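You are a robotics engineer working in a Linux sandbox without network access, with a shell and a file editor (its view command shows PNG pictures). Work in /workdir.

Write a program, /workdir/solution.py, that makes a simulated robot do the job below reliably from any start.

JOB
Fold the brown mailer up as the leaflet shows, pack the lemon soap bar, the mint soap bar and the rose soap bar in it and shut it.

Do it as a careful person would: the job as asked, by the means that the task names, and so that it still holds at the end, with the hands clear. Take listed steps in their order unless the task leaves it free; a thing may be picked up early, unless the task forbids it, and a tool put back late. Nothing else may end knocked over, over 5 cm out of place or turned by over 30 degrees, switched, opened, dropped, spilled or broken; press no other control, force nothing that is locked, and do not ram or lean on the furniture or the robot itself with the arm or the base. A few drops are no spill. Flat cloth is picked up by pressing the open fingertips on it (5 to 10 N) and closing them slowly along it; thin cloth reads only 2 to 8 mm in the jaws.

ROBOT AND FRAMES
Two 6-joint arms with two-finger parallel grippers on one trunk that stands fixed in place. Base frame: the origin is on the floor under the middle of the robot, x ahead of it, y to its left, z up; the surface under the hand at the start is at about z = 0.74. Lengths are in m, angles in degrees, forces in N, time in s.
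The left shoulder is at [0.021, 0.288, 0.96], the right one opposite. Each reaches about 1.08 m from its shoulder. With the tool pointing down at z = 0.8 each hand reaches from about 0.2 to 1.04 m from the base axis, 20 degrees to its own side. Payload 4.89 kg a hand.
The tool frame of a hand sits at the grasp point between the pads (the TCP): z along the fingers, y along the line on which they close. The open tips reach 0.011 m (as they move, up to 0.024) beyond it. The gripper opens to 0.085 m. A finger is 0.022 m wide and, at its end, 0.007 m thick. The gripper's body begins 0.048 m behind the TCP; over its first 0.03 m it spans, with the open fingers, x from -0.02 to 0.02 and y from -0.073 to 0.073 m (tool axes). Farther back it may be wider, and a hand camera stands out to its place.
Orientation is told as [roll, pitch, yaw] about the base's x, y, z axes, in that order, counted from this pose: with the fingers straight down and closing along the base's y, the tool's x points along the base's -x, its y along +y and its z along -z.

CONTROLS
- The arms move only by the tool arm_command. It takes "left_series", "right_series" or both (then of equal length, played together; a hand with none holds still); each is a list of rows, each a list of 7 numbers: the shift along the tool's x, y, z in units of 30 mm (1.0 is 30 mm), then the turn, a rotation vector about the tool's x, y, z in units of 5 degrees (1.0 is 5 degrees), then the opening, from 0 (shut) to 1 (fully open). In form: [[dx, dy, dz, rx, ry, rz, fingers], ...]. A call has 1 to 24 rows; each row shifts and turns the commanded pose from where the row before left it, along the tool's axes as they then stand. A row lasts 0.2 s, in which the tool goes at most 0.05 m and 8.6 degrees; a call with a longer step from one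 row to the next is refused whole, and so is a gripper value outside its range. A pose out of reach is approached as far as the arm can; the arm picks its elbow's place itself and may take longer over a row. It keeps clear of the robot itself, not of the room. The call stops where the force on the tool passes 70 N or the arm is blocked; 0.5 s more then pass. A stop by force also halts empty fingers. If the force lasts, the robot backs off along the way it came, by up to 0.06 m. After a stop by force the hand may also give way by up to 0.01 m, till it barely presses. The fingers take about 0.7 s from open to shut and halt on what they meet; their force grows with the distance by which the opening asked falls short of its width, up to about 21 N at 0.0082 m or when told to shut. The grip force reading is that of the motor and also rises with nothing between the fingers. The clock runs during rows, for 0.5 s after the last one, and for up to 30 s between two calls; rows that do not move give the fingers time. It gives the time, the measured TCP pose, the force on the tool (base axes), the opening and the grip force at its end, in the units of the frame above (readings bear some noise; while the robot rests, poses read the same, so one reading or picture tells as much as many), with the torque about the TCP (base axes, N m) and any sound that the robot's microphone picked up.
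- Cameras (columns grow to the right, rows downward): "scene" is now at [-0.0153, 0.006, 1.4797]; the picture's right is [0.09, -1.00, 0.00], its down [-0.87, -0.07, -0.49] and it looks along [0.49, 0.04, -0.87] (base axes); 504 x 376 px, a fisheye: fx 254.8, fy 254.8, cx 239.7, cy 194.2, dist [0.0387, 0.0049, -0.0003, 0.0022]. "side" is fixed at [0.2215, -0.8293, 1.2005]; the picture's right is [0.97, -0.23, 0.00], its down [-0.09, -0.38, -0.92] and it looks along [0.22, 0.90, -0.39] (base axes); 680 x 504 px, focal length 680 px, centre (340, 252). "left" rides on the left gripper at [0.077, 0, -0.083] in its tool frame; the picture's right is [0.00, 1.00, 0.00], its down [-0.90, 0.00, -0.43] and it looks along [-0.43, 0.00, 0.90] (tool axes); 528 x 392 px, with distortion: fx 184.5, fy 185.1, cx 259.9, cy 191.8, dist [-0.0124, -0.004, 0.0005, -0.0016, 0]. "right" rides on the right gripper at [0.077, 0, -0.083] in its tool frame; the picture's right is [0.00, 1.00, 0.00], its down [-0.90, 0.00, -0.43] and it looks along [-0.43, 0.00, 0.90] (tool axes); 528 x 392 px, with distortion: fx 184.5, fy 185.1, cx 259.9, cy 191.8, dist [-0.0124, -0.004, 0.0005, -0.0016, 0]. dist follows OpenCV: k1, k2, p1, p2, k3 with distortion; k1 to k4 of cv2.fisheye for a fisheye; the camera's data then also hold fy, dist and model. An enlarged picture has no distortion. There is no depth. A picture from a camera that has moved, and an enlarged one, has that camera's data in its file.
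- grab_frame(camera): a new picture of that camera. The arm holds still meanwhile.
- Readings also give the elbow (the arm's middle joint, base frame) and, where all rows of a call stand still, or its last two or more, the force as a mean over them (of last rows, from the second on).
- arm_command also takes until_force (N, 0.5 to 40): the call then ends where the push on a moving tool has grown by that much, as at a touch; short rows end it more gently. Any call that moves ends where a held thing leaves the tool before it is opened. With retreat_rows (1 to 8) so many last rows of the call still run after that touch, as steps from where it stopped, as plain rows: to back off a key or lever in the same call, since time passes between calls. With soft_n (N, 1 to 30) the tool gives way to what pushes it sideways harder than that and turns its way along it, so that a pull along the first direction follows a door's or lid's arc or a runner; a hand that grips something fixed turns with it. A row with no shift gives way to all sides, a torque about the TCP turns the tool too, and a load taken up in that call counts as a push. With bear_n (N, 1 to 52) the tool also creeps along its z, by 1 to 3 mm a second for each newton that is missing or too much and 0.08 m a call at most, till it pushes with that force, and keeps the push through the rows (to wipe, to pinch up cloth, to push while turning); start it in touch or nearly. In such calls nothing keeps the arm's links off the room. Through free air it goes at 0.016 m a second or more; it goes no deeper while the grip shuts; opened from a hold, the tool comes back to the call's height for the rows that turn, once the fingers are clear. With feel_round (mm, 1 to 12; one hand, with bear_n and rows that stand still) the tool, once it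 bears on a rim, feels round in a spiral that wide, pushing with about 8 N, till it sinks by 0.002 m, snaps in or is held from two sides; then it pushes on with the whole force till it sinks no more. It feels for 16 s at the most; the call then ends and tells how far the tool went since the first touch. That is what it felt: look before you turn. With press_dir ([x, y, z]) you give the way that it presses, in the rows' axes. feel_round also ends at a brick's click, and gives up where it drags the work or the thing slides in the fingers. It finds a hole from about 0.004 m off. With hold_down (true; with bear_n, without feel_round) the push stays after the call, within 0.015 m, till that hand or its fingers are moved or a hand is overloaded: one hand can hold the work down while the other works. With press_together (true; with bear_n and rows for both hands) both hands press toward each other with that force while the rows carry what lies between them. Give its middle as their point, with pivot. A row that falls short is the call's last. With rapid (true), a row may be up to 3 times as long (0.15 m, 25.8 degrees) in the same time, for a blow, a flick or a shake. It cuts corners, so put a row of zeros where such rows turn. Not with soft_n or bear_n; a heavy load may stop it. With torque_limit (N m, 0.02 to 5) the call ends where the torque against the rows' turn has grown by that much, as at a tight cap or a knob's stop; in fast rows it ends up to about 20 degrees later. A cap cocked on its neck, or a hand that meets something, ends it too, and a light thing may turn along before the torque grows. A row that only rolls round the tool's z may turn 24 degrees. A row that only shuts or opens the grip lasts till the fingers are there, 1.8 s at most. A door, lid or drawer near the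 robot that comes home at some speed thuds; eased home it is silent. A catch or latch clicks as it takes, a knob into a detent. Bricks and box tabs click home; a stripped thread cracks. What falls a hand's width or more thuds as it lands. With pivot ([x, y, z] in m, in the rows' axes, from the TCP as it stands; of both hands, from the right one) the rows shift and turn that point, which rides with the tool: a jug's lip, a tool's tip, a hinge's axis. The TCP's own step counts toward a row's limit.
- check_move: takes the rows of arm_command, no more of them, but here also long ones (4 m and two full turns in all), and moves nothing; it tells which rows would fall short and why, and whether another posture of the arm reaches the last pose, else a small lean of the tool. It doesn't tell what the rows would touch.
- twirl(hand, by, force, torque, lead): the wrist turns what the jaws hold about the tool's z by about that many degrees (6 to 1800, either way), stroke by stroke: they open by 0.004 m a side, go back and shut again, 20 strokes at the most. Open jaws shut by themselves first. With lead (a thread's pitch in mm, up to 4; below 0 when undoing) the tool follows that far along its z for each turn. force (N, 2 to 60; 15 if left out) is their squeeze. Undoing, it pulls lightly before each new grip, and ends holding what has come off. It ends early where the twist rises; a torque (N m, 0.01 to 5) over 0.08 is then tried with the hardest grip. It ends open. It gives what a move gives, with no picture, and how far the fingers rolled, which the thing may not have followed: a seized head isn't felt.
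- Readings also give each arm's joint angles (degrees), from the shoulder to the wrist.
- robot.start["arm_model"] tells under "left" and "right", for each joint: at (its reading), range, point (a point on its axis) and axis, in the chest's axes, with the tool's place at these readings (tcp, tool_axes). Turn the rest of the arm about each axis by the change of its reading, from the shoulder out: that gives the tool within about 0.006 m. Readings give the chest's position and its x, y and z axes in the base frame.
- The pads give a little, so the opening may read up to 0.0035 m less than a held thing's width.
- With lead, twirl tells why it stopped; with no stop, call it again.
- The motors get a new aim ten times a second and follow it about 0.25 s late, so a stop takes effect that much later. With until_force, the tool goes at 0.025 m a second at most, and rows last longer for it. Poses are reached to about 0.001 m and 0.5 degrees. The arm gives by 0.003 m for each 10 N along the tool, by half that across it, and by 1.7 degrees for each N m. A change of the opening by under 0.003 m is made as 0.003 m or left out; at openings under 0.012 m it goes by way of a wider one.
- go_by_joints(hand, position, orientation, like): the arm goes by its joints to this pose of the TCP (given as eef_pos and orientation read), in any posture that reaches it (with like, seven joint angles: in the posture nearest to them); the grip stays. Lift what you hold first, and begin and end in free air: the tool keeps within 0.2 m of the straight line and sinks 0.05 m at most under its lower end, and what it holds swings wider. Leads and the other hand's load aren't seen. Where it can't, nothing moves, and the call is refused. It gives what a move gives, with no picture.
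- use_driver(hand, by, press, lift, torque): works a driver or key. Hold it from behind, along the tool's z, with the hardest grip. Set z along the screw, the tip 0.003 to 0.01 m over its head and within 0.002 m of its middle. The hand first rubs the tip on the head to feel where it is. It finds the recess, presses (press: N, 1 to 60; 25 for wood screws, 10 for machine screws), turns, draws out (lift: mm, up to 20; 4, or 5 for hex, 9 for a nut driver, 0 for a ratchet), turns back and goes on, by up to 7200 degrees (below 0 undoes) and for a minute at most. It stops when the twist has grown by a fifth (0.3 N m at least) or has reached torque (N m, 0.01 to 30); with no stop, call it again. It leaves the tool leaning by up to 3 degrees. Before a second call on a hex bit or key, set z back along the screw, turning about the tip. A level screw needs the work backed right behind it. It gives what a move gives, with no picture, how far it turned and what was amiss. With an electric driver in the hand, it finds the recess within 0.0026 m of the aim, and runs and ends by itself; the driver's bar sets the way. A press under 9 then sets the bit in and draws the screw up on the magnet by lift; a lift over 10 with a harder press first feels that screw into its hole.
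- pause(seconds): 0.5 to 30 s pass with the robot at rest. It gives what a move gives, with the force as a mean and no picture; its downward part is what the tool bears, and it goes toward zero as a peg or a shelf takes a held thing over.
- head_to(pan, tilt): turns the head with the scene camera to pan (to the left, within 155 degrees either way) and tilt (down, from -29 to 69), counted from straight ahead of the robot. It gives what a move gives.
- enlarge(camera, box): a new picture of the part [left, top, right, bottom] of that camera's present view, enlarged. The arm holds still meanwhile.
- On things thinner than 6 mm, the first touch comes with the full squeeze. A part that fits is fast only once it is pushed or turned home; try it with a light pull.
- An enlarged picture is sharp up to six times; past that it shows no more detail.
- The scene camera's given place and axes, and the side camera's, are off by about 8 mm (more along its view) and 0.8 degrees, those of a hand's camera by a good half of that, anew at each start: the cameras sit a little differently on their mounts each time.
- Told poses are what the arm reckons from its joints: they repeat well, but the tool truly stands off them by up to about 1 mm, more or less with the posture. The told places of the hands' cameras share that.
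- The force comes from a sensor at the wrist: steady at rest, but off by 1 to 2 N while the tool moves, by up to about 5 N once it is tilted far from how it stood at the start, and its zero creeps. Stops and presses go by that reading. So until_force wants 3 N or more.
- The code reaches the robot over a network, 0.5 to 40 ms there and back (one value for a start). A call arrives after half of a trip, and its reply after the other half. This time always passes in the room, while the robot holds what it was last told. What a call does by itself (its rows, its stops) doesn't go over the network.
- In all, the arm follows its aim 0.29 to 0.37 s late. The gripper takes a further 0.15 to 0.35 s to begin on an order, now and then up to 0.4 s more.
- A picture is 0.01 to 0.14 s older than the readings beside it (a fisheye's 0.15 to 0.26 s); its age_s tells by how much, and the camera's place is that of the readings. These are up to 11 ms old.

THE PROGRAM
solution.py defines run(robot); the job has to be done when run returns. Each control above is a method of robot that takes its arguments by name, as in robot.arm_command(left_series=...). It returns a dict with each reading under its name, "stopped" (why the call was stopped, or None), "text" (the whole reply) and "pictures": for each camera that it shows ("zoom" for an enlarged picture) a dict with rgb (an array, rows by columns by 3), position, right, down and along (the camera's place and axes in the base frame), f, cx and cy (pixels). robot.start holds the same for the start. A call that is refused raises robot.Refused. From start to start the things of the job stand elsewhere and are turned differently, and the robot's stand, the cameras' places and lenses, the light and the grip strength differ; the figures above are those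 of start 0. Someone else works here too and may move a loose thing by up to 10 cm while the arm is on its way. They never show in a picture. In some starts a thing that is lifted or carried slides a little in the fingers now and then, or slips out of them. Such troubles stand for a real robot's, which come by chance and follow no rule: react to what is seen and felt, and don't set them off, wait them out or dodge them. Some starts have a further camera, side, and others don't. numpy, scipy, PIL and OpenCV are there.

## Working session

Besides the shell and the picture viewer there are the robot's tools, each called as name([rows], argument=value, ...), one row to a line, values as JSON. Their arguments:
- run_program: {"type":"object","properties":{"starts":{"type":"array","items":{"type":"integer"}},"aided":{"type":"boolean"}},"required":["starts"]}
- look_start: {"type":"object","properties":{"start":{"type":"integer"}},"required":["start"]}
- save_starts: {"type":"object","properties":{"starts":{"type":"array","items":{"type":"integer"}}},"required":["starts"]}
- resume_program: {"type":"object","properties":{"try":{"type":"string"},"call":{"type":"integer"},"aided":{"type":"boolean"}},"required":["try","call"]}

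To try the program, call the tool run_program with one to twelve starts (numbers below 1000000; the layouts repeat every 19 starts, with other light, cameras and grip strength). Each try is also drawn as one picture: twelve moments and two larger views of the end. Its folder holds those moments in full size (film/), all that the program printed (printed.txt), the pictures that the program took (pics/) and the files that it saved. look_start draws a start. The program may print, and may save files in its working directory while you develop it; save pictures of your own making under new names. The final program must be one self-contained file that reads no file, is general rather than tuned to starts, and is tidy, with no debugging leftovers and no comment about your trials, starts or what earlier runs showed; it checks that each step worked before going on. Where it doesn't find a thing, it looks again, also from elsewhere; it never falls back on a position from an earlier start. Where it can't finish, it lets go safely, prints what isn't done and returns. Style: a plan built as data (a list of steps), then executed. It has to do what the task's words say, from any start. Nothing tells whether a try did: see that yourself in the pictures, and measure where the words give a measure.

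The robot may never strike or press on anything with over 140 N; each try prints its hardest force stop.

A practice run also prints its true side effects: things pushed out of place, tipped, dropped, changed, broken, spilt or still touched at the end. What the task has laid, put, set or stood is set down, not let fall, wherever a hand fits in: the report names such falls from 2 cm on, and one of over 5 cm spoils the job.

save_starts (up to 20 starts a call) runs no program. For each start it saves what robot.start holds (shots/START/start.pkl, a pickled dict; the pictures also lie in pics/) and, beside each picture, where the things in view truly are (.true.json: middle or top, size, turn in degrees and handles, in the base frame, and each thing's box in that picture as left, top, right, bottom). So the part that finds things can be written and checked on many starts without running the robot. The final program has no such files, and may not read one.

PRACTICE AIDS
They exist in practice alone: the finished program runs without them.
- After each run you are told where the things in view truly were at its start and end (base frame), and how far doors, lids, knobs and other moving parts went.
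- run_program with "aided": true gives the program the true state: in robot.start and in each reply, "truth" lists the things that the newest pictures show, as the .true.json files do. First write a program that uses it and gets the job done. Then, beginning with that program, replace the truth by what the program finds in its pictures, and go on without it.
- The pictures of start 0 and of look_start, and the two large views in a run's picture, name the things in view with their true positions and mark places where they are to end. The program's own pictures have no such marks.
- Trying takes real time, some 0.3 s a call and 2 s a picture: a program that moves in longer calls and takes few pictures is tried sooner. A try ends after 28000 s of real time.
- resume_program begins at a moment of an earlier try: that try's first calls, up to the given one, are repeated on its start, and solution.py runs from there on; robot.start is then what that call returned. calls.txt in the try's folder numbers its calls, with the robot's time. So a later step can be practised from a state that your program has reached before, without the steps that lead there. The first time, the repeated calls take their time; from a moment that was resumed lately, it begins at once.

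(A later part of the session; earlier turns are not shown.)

```bash
cd /workdir && ls runs | tail -12 && wc -l src/* dev/shim.py && cat src/a_core.py src/b_model.py
```

```text
053_start9
054_start7
054_start8
054_start9
055_start7
056_start7
057_start1
057_start10
057_start13
057_start18
057_start4
057_start6
   63 src/a_core.py
   94 src/b_model.py
  226 src/c_vision.py
   84 src/d_arms.py
  123 src/e_job.py
  200 src/f_place.py
  200 src/g_fold.py
  112 src/h_pack.py
   88 src/i_shut.py
   62 src/j_plan.py
  104 dev/shim.py
 1356 total
"""Fold a card mailer from its flat blank, pack three soap bars in it and shut it.

Lengths are in mm, angles in degrees and forces in N. `side` is +1 for the right and -1 for the left.
"""
import re
from collections import namedtuple
from functools import cached_property

import cv2
import numpy as np
from scipy.spatial.transform import Rotation

HAND = {1: 'right', -1: 'left'}
DOWN = np.diag([-1., 1., -1.])

Pose = namedtuple('Pose', 'tip R width')


class Trouble(Exception):
    """A step did not go as it should."""


def rot(axes, degrees):
    return Rotation.from_euler(axes, degrees, degrees=True).as_matrix()


def cos_sin(degrees):
    return np.array([np.cos(np.radians(degrees)), np.sin(np.radians(degrees))])


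def tip_length(width):
    """How far the fingertips reach beyond the TCP at this opening."""
    return np.sqrt(57.15 ** 2 - (width / 2 - 5.4) ** 2) - 32.9


def tcp_of(pose):
    return pose.tip - pose.R[:, 2] * tip_length(pose.width)


class Frame:
    """Axes on the bench. For the mailer: u to its right, v toward its lid, w up."""

    def __init__(self, x, y, z, yaw):
        self.origin = np.array([x, y, z], float)
        self.yaw = yaw
        self.R = rot('z', yaw)

    def point(self, u, v, w=0.):
        return self.origin + self.R @ np.array([u, v, w], float)

    def local(self, point):
        return (np.asarray(point) - self.origin) @ self.R

    def pose(self, u, v, w, width=0., spin=0., lean_u=0., lean_v=0., side=1):
        """The pose for a key: fingertips at (u, v, w), closing along u at spin 0, wrist leaning toward +u and +v.

        Keys are written for the right hand; side -1 mirrors them.
        """
        R = self.R @ rot('y', side * lean_u) @ rot('x', -lean_v) @ rot('z', 90 + side * spin) @ DOWN
        return Pose(self.point(side * u, v, w), R, width)

    def path(self, keys, side=1):
        return [self.pose(*key, side=side) for key in keys]


# ---------------------------------------------------------------- the mailer's shape

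CARD = 2.7
FRONT, BACK, LID, FLAP = 'front wall', 'back wall', 'lid', 'tuck flap'

Panel = namedtuple('Panel', 'parent hinge away outline')


def part(side, name):
    return f'{HAND[side]} {name}'


def mirrored(half):
    return half + [(-u, v) for u, v in reversed(half)]


def blank_panels():
    """The panels of the flat blank, parents first. `away` points from the hinge into the panel."""
    panels = {
        'base': Panel(None, (0, 0), (0, 1), mirrored([(93, -51.7), (93, 51.7)])),
        FRONT: Panel('base', (0, -51.7), (0, -1), mirrored([(91.5, -51.7), (91.5, -114.8)])),
        BACK: Panel('base', (0, 51.7), (0, 1), mirrored([(91.5, 51.7), (91.5, 114.5)])),
        LID: Panel(BACK, (0, 114.5), (0, 1), mirrored([(83.5, 114.5), (83.5, 214.2)])),
        FLAP: Panel(LID, (0, 214.2), (0, 1), mirrored([(78.5, 214.2), (78.5, 253), (71.5, 266.5), (59, 272.5)])),
    }
    ear = [(90, 55), (138.7, 55), (138.7, 97), (112.5, 112), (90, 112.5)]
    wing = [(82.3, 116.1), (92.7, 118.5), (108.7, 127.3), (124.7, 142.6), (137.1, 160.5), (137.1, 189.3), (82.3, 209.5)]
    for side in HAND:
        for name, parent, outline in (
                ('front ear', FRONT, [(u, -v) for u, v in ear]),
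                ('back ear', BACK, ear),
                ('lid wing', LID, wing),
                ('outer wall', 'base', [(93, -53.5), (156.3, -53.5), (156.3, 53.5), (93, 53.5)]),
                ('wall top', part(side, 'outer wall'), [(156.3, -50), (163.1, -50), (163.1, 50), (156.3, 50)]),
                ('inner wall', part(side, 'wall top'), [(163.1, -49), (225.6, -46.5), (225.6, 46.5), (163.1, 49)])):
            outline = [(side * u, v) for u, v in outline]
            panels[part(side, name)] = Panel(parent, (outline[0][0], 0), (side, 0), outline)
    return panels


def rim_samples(outline, spacing=5.):
    """Points along an outline at mid-thickness, and the outline's direction at each."""
    corners = np.c_[outline, np.full(len(outline), CARD / 2)]
    points, directions = [], []
    for a, b in zip(corners, np.roll(corners, -1, axis=0)):
        length = np.linalg.norm(b - a)
        count = max(1, round(length / spacing))
        points += [a + (b - a) * (i + .5) / count for i in range(count)]
        directions += [(b - a) / length] * count
    return corners, np.array(points), np.array(directions)


PANELS = blank_panels()
RIMS = {name: rim_samples(panel.outline) for name, panel in PANELS.items()}


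class Mailer:
    """The mailer at one place with its creases at given angles (degrees; 0 is flat)."""

    def __init__(self, frame, angles=()):
        self.frame = frame
        self.angles = {**dict.fromkeys(PANELS, 0.), **dict(angles)}

    def folded(self, angles):
        return Mailer(self.frame, {**self.angles, **angles})

    def moved(self, frame):
        return Mailer(frame, self.angles)

    @cached_property
    def placings(self):
        placings = {None: (self.frame.R, self.frame.origin)}
        for name, panel in PANELS.items():
            R, shift = placings[panel.parent]
            hinge = np.array([*panel.hinge, CARD / 2])
            bend = cv2.Rodrigues(np.radians(self.angles[name]) * np.array([panel.away[1], -panel.away[0], 0.]))[0]
            placings[name] = R @ bend, shift + R @ (hinge - bend @ hinge)
        del placings[None]
        return placings

    @cached_property
    def slabs(self):
        """For each panel, the corners of both its faces."""
        return [np.vstack([RIMS[name][0] @ R.T + shift + R[:, 2] * face for face in (-CARD / 2, CARD / 2)])
                for name, (R, shift) in self.placings.items()]

    @cached_property
    def rim(self):
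        """Points on all panels' edges, the edge's direction there and the panel's normal."""
        rows = [(RIMS[name][1] @ R.T + shift, RIMS[name][2] @ R.T, np.tile(R[:, 2], (len(RIMS[name][1]), 1)))
                for name, (R, shift) in self.placings.items()]
        return [np.vstack(column) for column in zip(*rows)]
```

```bash
cd /workdir && cat src/d_arms.py src/e_job.py
```

```text
# ---------------------------------------------------------------- the arms

MAX_ROWS = 24


def between(a, b, count):
    """Poses at equal steps from a (left out) to b."""
    turn = Rotation.from_matrix(a.R.T @ b.R).as_rotvec()
    return [Pose(a.tip + (b.tip - a.tip) * t, a.R @ Rotation.from_rotvec(turn * t).as_matrix(), a.width + (b.width - a.width) * t)
            for t in np.arange(1, count + 1) / count]


def turn_between(a, b):
    return np.degrees(Rotation.from_matrix(a.R.T @ b.R).magnitude())


def track_along(start, way, step):
    """One pose for each row of a move along a way, at most `step` apart."""
    track = []
    for a, b in zip([start] + way, way):
        rows = max(np.linalg.norm(b.tip - a.tip) / step, turn_between(a, b) / min(8, 3 + step / 4), abs(b.width - a.width) / 22, 1)
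        track += between(a, b, int(np.ceil(rows - 1e-6)))
    return track


class Arms:
    def __init__(self, robot):
        self.robot, self.reply = robot, robot.start
        self.aim = {side: self.measured(side) for side in HAND}
        self.clicks = 0

    def measured(self, side):
        R = rot('xyz', self.reply[HAND[side] + '_orientation']) @ DOWN
        width = float(np.clip(self.reply[HAND[side] + '_grip_width'] * 1000, 0, 85))
        return Pose(np.array(self.reply[HAND[side] + '_eef_pos']) * 1000 + R[:, 2] * tip_length(width), R, width)

    def force(self, side):
        return np.array(self.reply[HAND[side] + '_force'])

    def wait(self, seconds):
        self.reply = self.robot.pause(seconds=seconds)

    def play(self, tracks, guard):
        """Send one call's rows. The fingers get their orders a row early, as they start later than the arm."""
        arguments, aim = {'until_force': guard} if guard else {}, dict(self.aim)
        for side, track in tracks.items():
            rows = arguments[HAND[side] + '_series'] = []
            for pose, following in zip(track[:MAX_ROWS], track[1:] + track[-1:]):
                shift = aim[side].R.T @ (tcp_of(pose) - tcp_of(aim[side])) / 30
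                turn = Rotation.from_matrix(aim[side].R.T @ pose.R).as_rotvec(degrees=True) / 5
                rows.append([*map(float, shift), *map(float, turn), float(np.clip(following.width / 85, 0, 1))])
                aim[side] = pose
        self.reply, self.aim = self.robot.arm_command(**arguments), aim
        self.clicks += bool(re.search(r'heard:.*click', self.reply['text']))

    def move(self, ways, step=36., guard=None, carrying=False):
        """Move the hands along {side: poses}. With a guard (N) a touch ends the move; returns whether one did."""
        tracks = {side: track_along(self.aim[side], way, step) for side, way in ways.items()}
        for _ in range(40):
            length = max(map(len, tracks.values()))
            tracks = {side: track + track[-1:] * (length - len(track)) for side, track in tracks.items()}
            self.play(tracks, guard)
            stopped = self.reply['stopped']
            if stopped:
                wanted, self.aim = self.aim, {side: self.measured(side) for side in HAND}
                if 'left the tool' not in stopped and guard:
                    return True
                if 'left the tool' not in stopped or carrying:
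                    raise Trouble(stopped.split(';')[0])
                # Card that slides out from between the fingers stops a call too; go on from there.
                row = re.search(r'row (\d+)', stopped)
                done = min(int(row.group(1)) if row else MAX_ROWS, length) - 1
                tracks = {side: track_along(self.aim[side], tracks[side][done:] if side in tracks else [wanted[side]], step)
                          for side in HAND}
            elif 'out of reach' in self.reply['text']:
                self.aim.update({side: self.measured(side) for side in tracks})
                raise Trouble('a pose is out of reach')
            elif length <= MAX_ROWS:
                return False
            else:
                tracks = {side: track[MAX_ROWS:] for side, track in tracks.items()}
        raise Trouble('the hands keep being stopped')


# ---------------------------------------------------------------- what the robot knows, and how it looks and holds

PARKED = {side: Pose(np.array([420., -320 * side, 950]), DOWN, 0.) for side in HAND}
WELL_SEEN = .5

# How a hand holds the card down: the keys that lead there, the key where it touches and how much deeper it aims.
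Hold = namedtuple('Hold', 'approach spot depth')


def raised(key, height):
    return (*key[:2], key[2] + height, *key[3:])


class Job:
    def __init__(self, robot):
        self.robot, self.arms = robot, Arms(robot)
        self.cameras = {name: Camera(name) for name in MOUNT_SPREAD}
        self.wide = self.mailer = self.clutter = None
        self.bars = {}

    @property
    def frame(self):
        return self.mailer.frame

    def go(self, side, keys, **options):
        return self.arms.move({side: self.frame.path(keys, side)}, **options)

    def force(self, side):
        """The force on a hand in the mailer's axes."""
        return self.arms.force(side) @ self.frame.R

    def park(self):
        self.arms.move({side: [pose] for side, pose in PARKED.items()})

    def grab(self, name):
        self.arms.wait(.5)
        return Picture(self.cameras[name], self.robot.grab_frame(camera=name)['pictures'][name])

    def zoom(self, centre, radius):
        """An enlarged scene picture of what lies within a radius of a point."""
        pixel, (rows, columns) = self.wide.project(centre), self.wide.shape
        half = radius * self.wide.data['f'] / np.linalg.norm(centre - self.wide.position)
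        left, top = np.clip(pixel - half, 0, [columns - 2 * half, rows - 2 * half])
        box = [int(left), int(top), int(left + 2 * half), int(top + 2 * half)]
        return Picture(self.cameras['scene'], self.robot.enlarge(camera='scene', box=box)['pictures']['zoom'])

    def view_from(self, side, key):
        """A picture from a hand, which goes there from its parking place and back."""
        self.go(side, [key])
        picture = self.grab(HAND[side])
        self.arms.move({side: [PARKED[side]]})
        return picture

    def locate(self, expected):
        """Fit the mailer in the expected shape to a new scene picture, searching for it if it is not where it was."""
        boxed = all(expected.angles[part(side, 'outer wall')] > 80 for side in HAND)
        loose = [name for name, slab in zip(PANELS, expected.slabs) if slab[:, 2].max() > self.frame.origin[2] + 70]
        for turn in (20, 60, 180):
            picture = self.zoom(expected.frame.point(0, 50, 20), 170 if boxed else 260)
            fitted, share = fit([picture], expected, loose)
            if share > WELL_SEEN:
                self.mailer = self.mailer.moved(fitted.frame)
                return picture, fitted
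            expected = search_mailer(self.grab('scene'), expected, 160, turn) or expected
        raise Trouble('the mailer is not seen in the shape that it should have')

    def look(self):
        """Bring the mailer's place up to date; returns how far its corners have moved."""
        before = self.frame
        self.locate(self.mailer)
        return max(np.linalg.norm(self.frame.point(u, 0) - before.point(u, 0)) for u in (-90, 90))

    def confirm(self, creases, views=()):
        """Check in pictures that creases now rest at {name: angle}; the first one is the step's aim."""
        picture, fitted = self.locate(self.mailer.folded(creases))
        pictures = [picture] + [self.view_from(*view) for view in views]
        name = next(iter(creases))
        angle = gauge(pictures, fitted.folded({name: creases[name]}), name)
        if abs(angle - creases[name]) > 20:
            self.mailer = self.mailer.folded({name: angle})
            raise Trouble(f'the {name} stands at {angle:.0f} degrees instead of {creases[name]}')
        self.mailer = self.mailer.folded(creases)

    def hold(self, side, hold, look=True):
        """Press the card down with one hand, and make sure that it is where it was seen."""
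        self.go(side, hold.approach)
        if self.go(side, [raised(hold.spot, 9)], guard=7):
            raise Trouble('something is in the way of the holding hand')
        self.go(side, [raised(hold.spot, height) for height in (6, 3, 0, -3, -hold.depth)])
        if self.force(side)[2] < 9:
            raise Trouble('the holding hand finds nothing to press on')
        if look and self.look() > 6:
            raise Trouble('the mailer has moved')

    def release(self, side, hold):
        self.go(side, [raised(hold.spot, 6)] + hold.approach[::-1])

    def withdraw(self):
        """Let go, and take both hands out of wherever they are to their parking places."""
        for side in HAND:
            pose = self.arms.aim[side] = self.arms.measured(side)
            if self.mailer is None or self.frame.local(pose.tip)[2] > 200:
                continue
            if self.arms.reply[HAND[side] + '_grasp_force'] > 5 and pose.width > 1.5:
                pose = pose._replace(width=min(pose.width + 10, 85))
            u, v, w = self.frame.local(pose.tip)
            way = [pose] * 3 + [pose._replace(tip=pose.tip - 12 * pose.R[:, 2])]
            if 100 < abs(u) < 190 and abs(v) < 110:
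                way.append(pose._replace(tip=self.frame.point(190 * np.sign(u), v, w + 20)))
            else:
                way.append(pose._replace(tip=pose.tip - 70 * pose.R[:, 2]))
            self.arms.move({side: way + [pose._replace(tip=np.append(way[-1].tip[:2], self.frame.origin[2] + 250))]}, step=15)
        self.park()

    def recover(self):
        """After trouble: get the hands clear and see where the mailer is now."""
        for action in (self.withdraw, self.look) if self.clutter else (self.withdraw,):
            try:
                action()
            except (Trouble, self.robot.Refused) as trouble:
                print(f'Trouble while recovering: {trouble}')
```

```bash
cd /workdir && cat src/f_place.py src/g_fold.py
```

```text
# ---------------------------------------------------------------- finding the things and making room to work

CALIBRATION_VIEWS = [(90, -50, 150, 0, -60), (-60, -20, 150, 0, 0), (40, 40, 150, 0, 60)]
PLATFORM_EDGE = 172
ARM_BASES = {side: np.array([60., -420 * side]) for side in HAND}

# In the mailer's frame, for the right hand: where the wrist comes nearest to its arm's base, and the room that the
# hand needs beside the blank, low down (finger) and higher up (knuckles and camera).
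WRIST_SPOTS = np.array([(378, 50), (393, 102), (280, -12), (188, -74), (90, -135), (-20, -179)])
FINGER_SPOTS = np.array([(245, -12), (255, -12), (165, 80), (175, 40), (-10, 290), (135, -110)])
BODY_SPOTS = np.array([(280, -12), (305, -12), (280, 38), (-10, 305)])
DRAG_PAIRS = [((195, 0), (-195, 0)), ((112, -83), (-105, 170)), ((105, 170), (-112, -83))]
BLANK_MIDDLE = np.array([0., 50.])


class Clutter:
    """How far each spot of the bench is from anything that stands on it, other than the blank and the bars."""

    CENTRE, HALF, CELL = np.array([450., 0.]), 600, 4

    def __init__(self, picture, blank, bars):
        view, grid = picture.top_view(np.append(self.CENTRE, blank.frame.origin[2]), self.HALF, self.CELL)
        red, green, blue = np.moveaxis(cv2.GaussianBlur(view, (0, 0), 1) / picture.camera.bench, -1, 0)
        card = picture.camera.card / picture.camera.bench
        bench = (red < (card[0] / card[1]) ** .25 * green) & (blue < 1.25 * green)
        things = [*blank.slabs, *map(bar_corners, bars.values())]
        covered = cv2.dilate(silhouette(picture.shape, [picture.project(thing) for thing in things]), np.ones((7, 7)))
        free = bench | (pick(np.float32(covered), picture.project(grid)) > .5)
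        x = grid[:, :1, 0]
        front_edge = x[(bench & (x > PLATFORM_EDGE + 40)).sum(1) > 60].min()
        free = (free | (x < front_edge + 20)) & (x > PLATFORM_EDGE)
        free = cv2.medianBlur(np.uint8(free), 3)
        inside, outside = (cv2.distanceTransform(mask, cv2.DIST_L2, 5) for mask in (free, 1 - free))
        self.room = (inside - outside) * self.CELL

    def distance(self, points):
        cells = np.clip(np.rint((points[..., :2] - self.CENTRE + self.HALF) / self.CELL), 0, len(self.room) - 1).astype(int)
        return self.room[cells[..., 0], cells[..., 1]]


def bar_corners(bar):
    return np.array([bar.point(u * BAR_WIDTH / 2, v * BAR_LENGTH / 2, w) for u in (-1, 1) for v in (-1, 1) for w in (-BAR_HEIGHT, 0)])


def box_distance(points, low, high):
    return np.linalg.norm(np.maximum(0, np.maximum(np.array(low) - points, points - np.array(high))), axis=-1)


def shortfall(distances, wanted):
    """The squares of what the distances lack, summed over the last axis."""
    return (np.maximum(0, wanted - distances) ** 2).sum(-1)


def see_bars(job):
    """Note where the scene camera shows the bars lying on the bench."""
    top = job.frame.origin[2] + BAR_HEIGHT
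    centres = [np.array([job.frame.origin[0] + 110, job.frame.origin[1] + y, top]) for y in (-200, 200)]
    pictures = [job.zoom(centre, 260) for centre in centres]
    for name in BAR_HUES:
        strength, bar = max((search_bar(picture, name, centre, 240, 2.) for picture, centre in zip(pictures, centres)),
                            key=lambda found: found[0])
        if strength > BAR_SEEN:
            job.bars[name] = bar


def survey(job):
    """Find the blank, feel the bench's height, calibrate the cameras on the blank, and map what else is there."""
    job.park()
    height = job.frame.origin[2] if job.mailer else 740.
    for pan in (0, 20, -20):
        job.robot.head_to(pan=pan, tilt=60)
        job.wide = job.grab('scene')
        job.mailer = search_mailer(job.wide, Mailer(Frame(*(420 * cos_sin(pan)), height, -90)), 300, 180)
        if job.mailer:
            break
    else:
        raise Trouble('the blank is not in sight')

    above = Frame(*job.frame.point(*BLANK_MIDDLE), -90)
    job.arms.move({1: [above.pose(0, 0, 150), above.pose(0, 0, 35)]})
    if not job.arms.move({1: [above.pose(0, 0, -30)]}, step=2, guard=5):
        raise Trouble('no surface is felt under the hand')
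    above.origin[2] = job.arms.measured(1).tip[2] - CARD
    job.mailer = job.mailer.moved(Frame(*job.frame.origin[:2], above.origin[2], job.frame.yaw))
    job.arms.move({1: [above.pose(0, 0, 150)]})

    pictures = []
    for side in HAND:
        for key in CALIBRATION_VIEWS:
            job.arms.move({side: [above.pose(*key, side=side)]})
            pictures.append(job.grab(HAND[side]))
        job.park()
    job.wide = job.grab('scene')
    pictures.append(job.zoom(above.origin, 260))
    for picture in pictures[1::3] + pictures[-1:]:
        picture.learn_colours(job.mailer)
    job.mailer, _ = fit(pictures[-1:], job.mailer)
    job.mailer, share = fit(pictures, job.mailer, cameras=list(job.cameras.values()), reaches=(24, 20, 16, 10, 6, 4, 4))
    if share < .75:
        raise Trouble('the pictures do not agree on where the blank lies')
    see_bars(job)
    job.clutter = Clutter(job.wide, job.mailer, job.bars)


def spots_at(places, spots):
    """Where spots (u, v) of the mailer come to lie for each of many places (x, y, yaw)."""
    c, s = cos_sin(places[..., 2, None])
    u, v = np.transpose(spots)
    return places[..., None, :2] + np.stack([c * u - s * v, s * u + c * v], -1)


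def room_at(job, points):
    """The distance of points on the bench from the clutter and the bars."""
    half = np.array([BAR_WIDTH, BAR_LENGTH]) / 2
    from_bars = [(abs((points - bar.origin[:2]) @ bar.R[:2, :2]) - half).max(-1) for bar in job.bars.values()]
    return np.min([job.clutter.distance(points), *from_bars], axis=0)


def crowding(job, places):
    outline = np.vstack([RIMS[name][1][::3, :2] for name in PANELS])
    return 3 * shortfall(room_at(job, spots_at(places, outline)), 8)


def awkwardness(job, places):
    """How badly the blank would lie for the work at each place: crowded, or too near to an arm's base."""
    cost = crowding(job, places)
    for side in HAND:
        at = lambda spots: spots_at(places, spots * [side, 1])
        cost += shortfall(np.linalg.norm(at(WRIST_SPOTS) - ARM_BASES[side], axis=-1), 295)
        cost += 3 * shortfall(room_at(job, at(FINGER_SPOTS)), 15) + .3 * shortfall(job.clutter.distance(at(BODY_SPOTS)), 15)
    return cost


def place_of(frame):
    return np.array([*frame.origin[:2], (frame.yaw + 270) % 360 - 270])


def grid_of(*axes):
    return np.stack(np.meshgrid(*axes), -1).reshape(-1, len(axes))


def slide(start, ends, shares):
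    """Places on the way from a start to each of the ends; the blank's middle goes straight."""
    places = start + (ends[..., None, :] - start) * shares[:, None]
    first, last = (spots_at(place, [BLANK_MIDDLE])[..., 0, :] for place in (start, ends))
    middles = first + (last - first)[..., None, :] * shares[:, None]
    places[..., :2] += middles - spots_at(places, [BLANK_MIDDLE])[..., 0, :]
    return places


def next_place(job):
    """Where to drag the blank next, or None if it lies well enough."""
    now = place_of(job.frame)
    places = grid_of(np.arange(320., 561, 10), np.arange(-150., 151, 10), np.arange(-110., -69, 5))
    costs = awkwardness(job, places) + .02 * (((places - now) * [1, 1, 3 * (abs(now[2] + 90) < 45)]) ** 2).sum(1)
    if awkwardness(job, now) < costs.min() + 300:
        return None
    goal = places[np.argmin(costs)]
    stages = np.ceil(abs(goal[2] - now[2]) / 36)
    if stages <= 1:
        return goal
    ends = slide(now, goal, np.array([1 / stages])) + grid_of(np.arange(-80., 81, 8), np.arange(-80., 81, 8), [0])
    costs = crowding(job, slide(now, ends, np.linspace(.25, 1, 4))).sum(1) + .05 * ((ends - ends.mean(0)) ** 2).sum(1)
    return ends[np.argmin(costs)]


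def drag(job, end):
    """Slide and turn the flat blank with a fingertip of each hand on panels far apart."""
    start, height = place_of(job.frame), job.frame.origin[2]
    places = slide(start, end, np.linspace(0, 1, 8))
    ways = [spots_at(places, pair[::order]) for pair in DRAG_PAIRS for order in (1, -1)]
    way = max(ways, key=lambda way: unit(way[:, 1] - way[:, 0])[:, 1].min())
    yaws = places[:, 2] - places[:, 2].mean() - 90

    def move(stops, **options):
        return job.arms.move({side: [Frame(*way[i, column], height, yaws[i]).pose(0, 0, w, lean_u=4, side=side) for i, w in stops]
                              for column, side in enumerate(HAND)}, **options)

    move([(0, 150), (0, 40)])
    if move([(0, 12)], guard=7):
        raise Trouble('something lies on the blank')
    move([(0, w) for w in (7, 3, 0, -4)])
    move([(i, -4) for i in range(len(places))], step=10)
    move([(-1, 5), (-1, 150)])
    job.mailer = job.mailer.moved(Frame(*end[:2], height, end[2]))


def make_room(job):
    """Drag the blank, if need be, to where both hands can work all round it."""
    for _ in range(7):
        end = next_place(job)
        if end is None:
            return
        drag(job, end)
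        job.park()
        job.look()
        see_bars(job)
    raise Trouble('the blank does not come to lie where there is room')


# ---------------------------------------------------------------- walls and ears
# Keys are (u, v, w, width, spin, lean_u, lean_v) for the right hand. Card springs back to about 0.6 of the angle
# that it was held at, so each crease is bent well past its aim and kept there for a while.

CREASING_TIME = 12

BESIDE_FRONT = Hold([(40, 40, 150, 0, 0, 25, 15), (-18, 28, 35, 0, 0, 25, 15)], (-18, 28, CARD, 0, 0, 25, 15), 10.7)
ON_LID = Hold([(150, 70, 120, 0, 0, 15, -5), (20, 132, 40, 0, 0, 28, -14)], (20, 132, CARD, 0, 0, 28, -14), 9.7)
ON_SIDE = Hold([(192, 0, 110, 56, 90, 5, 0), (192, 0, 35, 56, 90, 5, 0)], (192, 0, CARD, 56, 90, 5, 0), 9.7)
ON_BASE = Hold([(110, -20, 170, 0, 37, 8, -4), (43, -10, 92, 0, 37, 14, -7), (30, -4, 40, 0, 37, 14, -7)],
               (21, 1, CARD, 0, 37, 14, -7), 6.7)

BACK_EAR = [(175, 36, 60, 85, 90, 10, -4), (163, 38, 24, 85, 90, 13, -7), (138, 38, 18, 85, 90, 18, -8),
            (138, 18, 22, 66, 90, 18, -12), (132, 8, 26, 42, 90, 13, -18), (122, 9, 29, 28, 90, 7, -21),
            (110, 9, 32, 26, 90, 5, -21), (96, 10, 32, 26, 90, 5, -21), (90, 11, 31, 24, 85, 6, -21),
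            (85, 20, 22, 0, 58, 10, -20), (74, 23, 14, 0, 45, 10, -19), (63, 30, 13, 0, 45, 8, -20)]
FRONT_EAR = [(142, -100, 66, 0, 45, 8, 8), (137, -98, 18, 0, 45, 10, 8), (136, -64, 17, 0, 45, 14, 8),
             (130, -48, 16, 0, 45, 16, 8), (119, -35, 16, 0, 45, 18, 8), (104, -26, 15, 0, 45, 20, 9),
             (88, -23, 15, 0, 45, 21, 10), (74, -22, 15, 0, 45, 20, 11), (61, -26, 15, 0, 45, 18, 12)]


def both(name, angle):
    return {part(side, name): angle for side in HAND}


def on_face(angle, along):
    """A point on the outer face of a panel bent up by an angle: how far out from the crease, and how high."""
    c, s = cos_sin(angle)
    return along * c + CARD / 2 * s, along * s + CARD / 2 * (1 - c)


def in_front(u, out, w, lean):
    """The key that puts the shut fingers' near edge that far out from the front wall's crease."""
    c, s = cos_sin(lean)
    return u, -51.7 - out - 11 * c, w - 11 * s, 0, 0, 0, -lean


def behind(u, out, w, lean, crease=51.7):
    """The same for the creases toward the lid."""
    c, s = cos_sin(lean)
    return u, crease + out + 7 * c, w - 7 * s, 0, 90, 0, lean


def lift_edge(job, side, key, length):
    """Raise the edge of a flat panel by pushing against it, which leaves it bent enough to get under."""
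    def go(points):
        job.go(side, [key(*point) for point in points])

    radius = length - 4
    go([(length + 5, w) for w in (25, 7, 3, 1, -1)] + [(length + gap, -1) for gap in (4, 1, -1, -4)])
    go([(radius, w) for w in (.5, 2.5, 5)])
    radius -= np.clip((11 - abs(job.force(side)[1])) / 2.5, -2, 3)
    go([radius * cos_sin(angle) for angle in (6, 13, 21, 29, 36)])
    go([(radius + 1) * cos_sin(26), (radius + 3) * cos_sin(16), (length + 4, 12), (length + 4, 3.5)])


def fold_front_wall(job, side):
    length = 61.5

    def key(out, w, lean=-4):
        return in_front(28, out, w, lean)

    def under(angle):
        c, s = cos_sin(angle)
        return key(length * c + CARD / 2 * s - np.interp(angle, [45, 70], [2, 0]),
                   max(3, length * s - np.interp(angle, [55, 90], [7, 14])))

    over = [key(*on_face(angle, 48), lean) for angle, lean in ((105, 0), (120, 3), (135, 8), (146, 10), (156, 10))]
    job.hold(-side, BESIDE_FRONT)
    job.go(side, [(140, -100, 200, 0, 0, 0, 4), key(length + 5, 100), key(length + 5, 30)])
    lift_edge(job, side, key, length)
    job.go(side, [under(angle) for angle in (9, 18, 28, 40, 52, 64, 77, 90)] + over)
    job.arms.wait(CREASING_TIME)
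    job.go(side, over[-2::-1] + [key(*on_face(90, 48), 3), key(*on_face(72, 48), 3), key(35, 60, 0), key(40, 110, 0),
                                 (150, -60, 170, 0, 10, 0, 0)])
    job.release(-side, BESIDE_FRONT)


def raise_back(job, side):
    """Stand the tuck flap up, pinch it and draw lid and back wall up by it."""
    length, crease = 57, 214.2

    def key(out, w):
        return behind(-10, out, w, -8, crease)

    def far_pad(out, w, width):
        return -10, crease + out - width / 2, w, width, 90, 0, 0

    def pull(angle, width=0):
        out, w = 162.5 * cos_sin(angle)
        return -10, 51.7 + out, w + 33, width, 90, 0, 0

    edge = {angle: length * cos_sin(angle) for angle in (10, 20, 32, 45, 58, 70, 78)}
    job.hold(-side, ON_LID)
    job.go(side, [(170, 150, 130, 0, 70, 0, 0), (110, 260, 110, 0, 90, 0, -8), key(length + 5, 70), key(length + 5, 30)])
    lift_edge(job, side, key, length)
    job.go(side, [key(length + 4, 30)] + [far_pad(length + 5, 36, 70)] * 2 + [far_pad(length + 5, 12, 70), far_pad(length + 4, 4.5, 70)]
           + [far_pad(edge[angle][0] - 1, max(4.5, edge[angle][1] - 7), 70) for angle in (10, 20, 32, 45, 58)]
           + [far_pad(edge[70][0], 42, 50), far_pad(edge[78][0], 36, 25)] + [far_pad(0, 33, 0)] * 3)
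    if not 1.2 < job.arms.measured(side).width < 8:
        raise Trouble('the tuck flap is not between the fingers')
    job.release(-side, ON_LID)
    job.hold(-side, ON_SIDE, look=False)
    job.go(side, [pull(angle) for angle in (3, *range(10, 131, 10), 136)])
    job.arms.wait(4)
    job.go(side, [pull(angle) for angle in (125, 115, 105, 95, 85, 77)] + [pull(77, 30)] * 3
           + [raised(pull(77, 30), 60), (200, 60, 260, 0, 30, 0, 0)])
    job.release(-side, ON_SIDE)


def crease_back_wall(job, side):
    over = [behind(-10, *on_face(angle, 48), lean)
            for angle, lean in ((66, 38), (80, 36), (92, 32), (106, 24), (122, 15), (136, 8), (146, 5), (157, 5))]
    job.hold(-side, ON_SIDE)
    job.go(side, [(210, 100, 250, 0, 60, 0, 0), (60, 175, 240, 0, 90, 0, 0), (-10, 180, 150, 0, 90, 0, 15),
                  (-10, 140, 60, 0, 90, 0, 25)] + over[:2])
    job.go(side, over[2:])
    job.arms.wait(CREASING_TIME)
    job.go(side, over[-2:0:-1] + [(-10, 125, 60, 0, 90, 0, 20), (10, 150, 80, 0, 90, 0, 5), (200, 150, 110, 0, 90, 0, 0),
                                  (230, 100, 200, 0, 60, 0, 0)])
    job.release(-side, ON_SIDE)


def fold_back_ear(job, side):
    job.hold(-side, ON_BASE)
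    job.go(side, [(215, 20, 130, 40, 70, 0, 0)] + BACK_EAR[:3])
    job.go(side, BACK_EAR[3:5], step=8)
    job.go(side, BACK_EAR[5:9], step=10)
    job.go(side, BACK_EAR[9:])
    job.arms.wait(CREASING_TIME)
    job.go(side, [BACK_EAR[-2], (88, 21, 14, 0, 45, 14, -17), (102, 20, 16, 0, 48, 14, -16), (122, 8, 20, 0, 45, 12, -12),
                  (155, -10, 40, 0, 45, 8, -4), (175, -25, 80, 0, 45, 6, 2), (230, -25, 150, 0, 30, 0, 0)])
    job.release(-side, ON_BASE)


def fold_front_ear(job, side):
    job.hold(-side, ON_BASE)
    job.go(side, [(190, -85, 130, 0, 45, 5, 8)] + FRONT_EAR[:7])
    job.go(side, FRONT_EAR[7:])
    job.arms.wait(CREASING_TIME)
    job.go(side, FRONT_EAR[-2:-5:-1] + [(125, -15, 20, 0, 45, 16, 4), (155, -10, 50, 0, 30, 10, 0), (200, -20, 150, 0, 0, 5, 0)])
    job.release(-side, ON_BASE)


def square_walls(job, side):
    """Push the front and back walls upright again: folding the ears leans them out."""
    job.hold(-side, ON_BASE)
    job.go(side, [(150, -100, 130, 0, 0, 0, 0), in_front(60, 40, 90, 0), in_front(60, 40, 50, 0)]
           + [in_front(60, *on_face(angle, 52), 6) for angle in (70, 80, 88, 93)])
    job.go(side, [in_front(60, *on_face(80, 52), 6), in_front(60, 25, 55, 0), in_front(60, 25, 100, 0), (190, -40, 120, 0, 45, 0, 0)])
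    job.go(side, [(205, 40, 110, 0, 90, 0, 0), (205, 190, 110, 0, 90, 0, 10), (100, 200, 75, 0, 90, 0, 25), (40, 170, 60, 0, 90, 0, 35)]
           + [behind(40, *on_face(angle, 54), lean) for angle, lean in ((52, 44), (65, 40), (78, 34), (87, 32), (93, 32))])
    job.go(side, [behind(40, *on_face(80, 54), 32), (40, 125, 60, 0, 90, 0, 20), (60, 150, 80, 0, 90, 0, 5),
                  (205, 150, 110, 0, 90, 0, 0), (230, 100, 200, 0, 60, 0, 0)])
    job.release(-side, ON_BASE)


def raise_side_wall(job, side):
    """Curl the far edge of the side up, then carry it over until the outer wall stands."""
    def go(points, lean):
        job.go(side, [(u + 7, -12, w, 0, 0, lean, 0) for u, w in points])

    go([(210, 130), (233.5, 70), (233.5, 30)], -6)
    go([(233.5, 7), (232.5, 3), (231.5, 1), (230.5, 0), (227.5, 0), (225.5, 0), (224, 0)], -6)
    go([(224, 1.5), (224, 3), (223.6, 6), (222.2, 12), (219, 22), (213, 33), (205, 44), (197, 52), (187, 59)], -6)
    go([(202, 48), (215, 38), (228, 28), (236, 20)], -6)
    go([(236, 4)], 8)
    job.go(side, [(u + 7, -12, w, 0, 0, np.interp(u, [88, 110, 133, 154], [0, 4, 4, 8]), 0) for u, w in (
        (223, 5), (217, 12), (210, 21), (200, 33), (187, 48), (172, 63), (154, 76), (133, 86), (110, 92), (88, 95), (66, 96), (47, 92))])


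def roll_side_wall(job, side):
    """With the jaws astride of the side, roll the inner wall in, squeeze, and press down till its tab clicks home."""
    def astride(inner, outer, w, tilt=1.):
        return (inner + outer) / 2, 33 * tilt - 12, w, outer - inner, 0, 0, -36 * tilt

    job.go(side, [astride(*key) for key in ((54, 75, 92, 0), (54, 95, 92, 0), (54, 112, 92, 0), (54, 112, 92, 0), (49, 110, 78, .2),
                                            (48, 108, 66, .4), (50, 104, 56, .6), (53, 98, 48, .8))], step=10)
    job.go(side, [astride(*key) for key in ((62, 97, 39), (72, 97, 32), (78, 97, 27), (82, 97, 25))], step=10)
    job.arms.move({-side: job.frame.path([raised(ON_BASE.spot, 9)] * 3, -side),
                   side: job.frame.path([astride(82, 97, 25)] * 2 + [astride(86.2, 93.2, 24)] * 3, side)})
    clicks = job.arms.clicks
    for w in (12, 8, 4, 0, -4, -8):
        latched = job.arms.clicks > clicks
        job.go(side, [astride(86.2, 93.2, w)] * 2, step=3)
        if latched:
            break
    else:
        job.go(-side, [raised(ON_BASE.spot, -ON_BASE.depth)], step=4)
    job.go(side, [astride(86.2, 93.2, 14)] + [astride(79, 100, 16)] * 3
           + [astride(79, 100, 50, .6), astride(79, 100, 90, 0), (110, -12, 130, 20, 0, 0, 0), (200, -20, 180, 0, 0, 0, 0)])


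def fold_side(job, side):
    job.hold(-side, ON_BASE)
    raise_side_wall(job, side)
    roll_side_wall(job, side)
    job.release(-side, ON_BASE)
```

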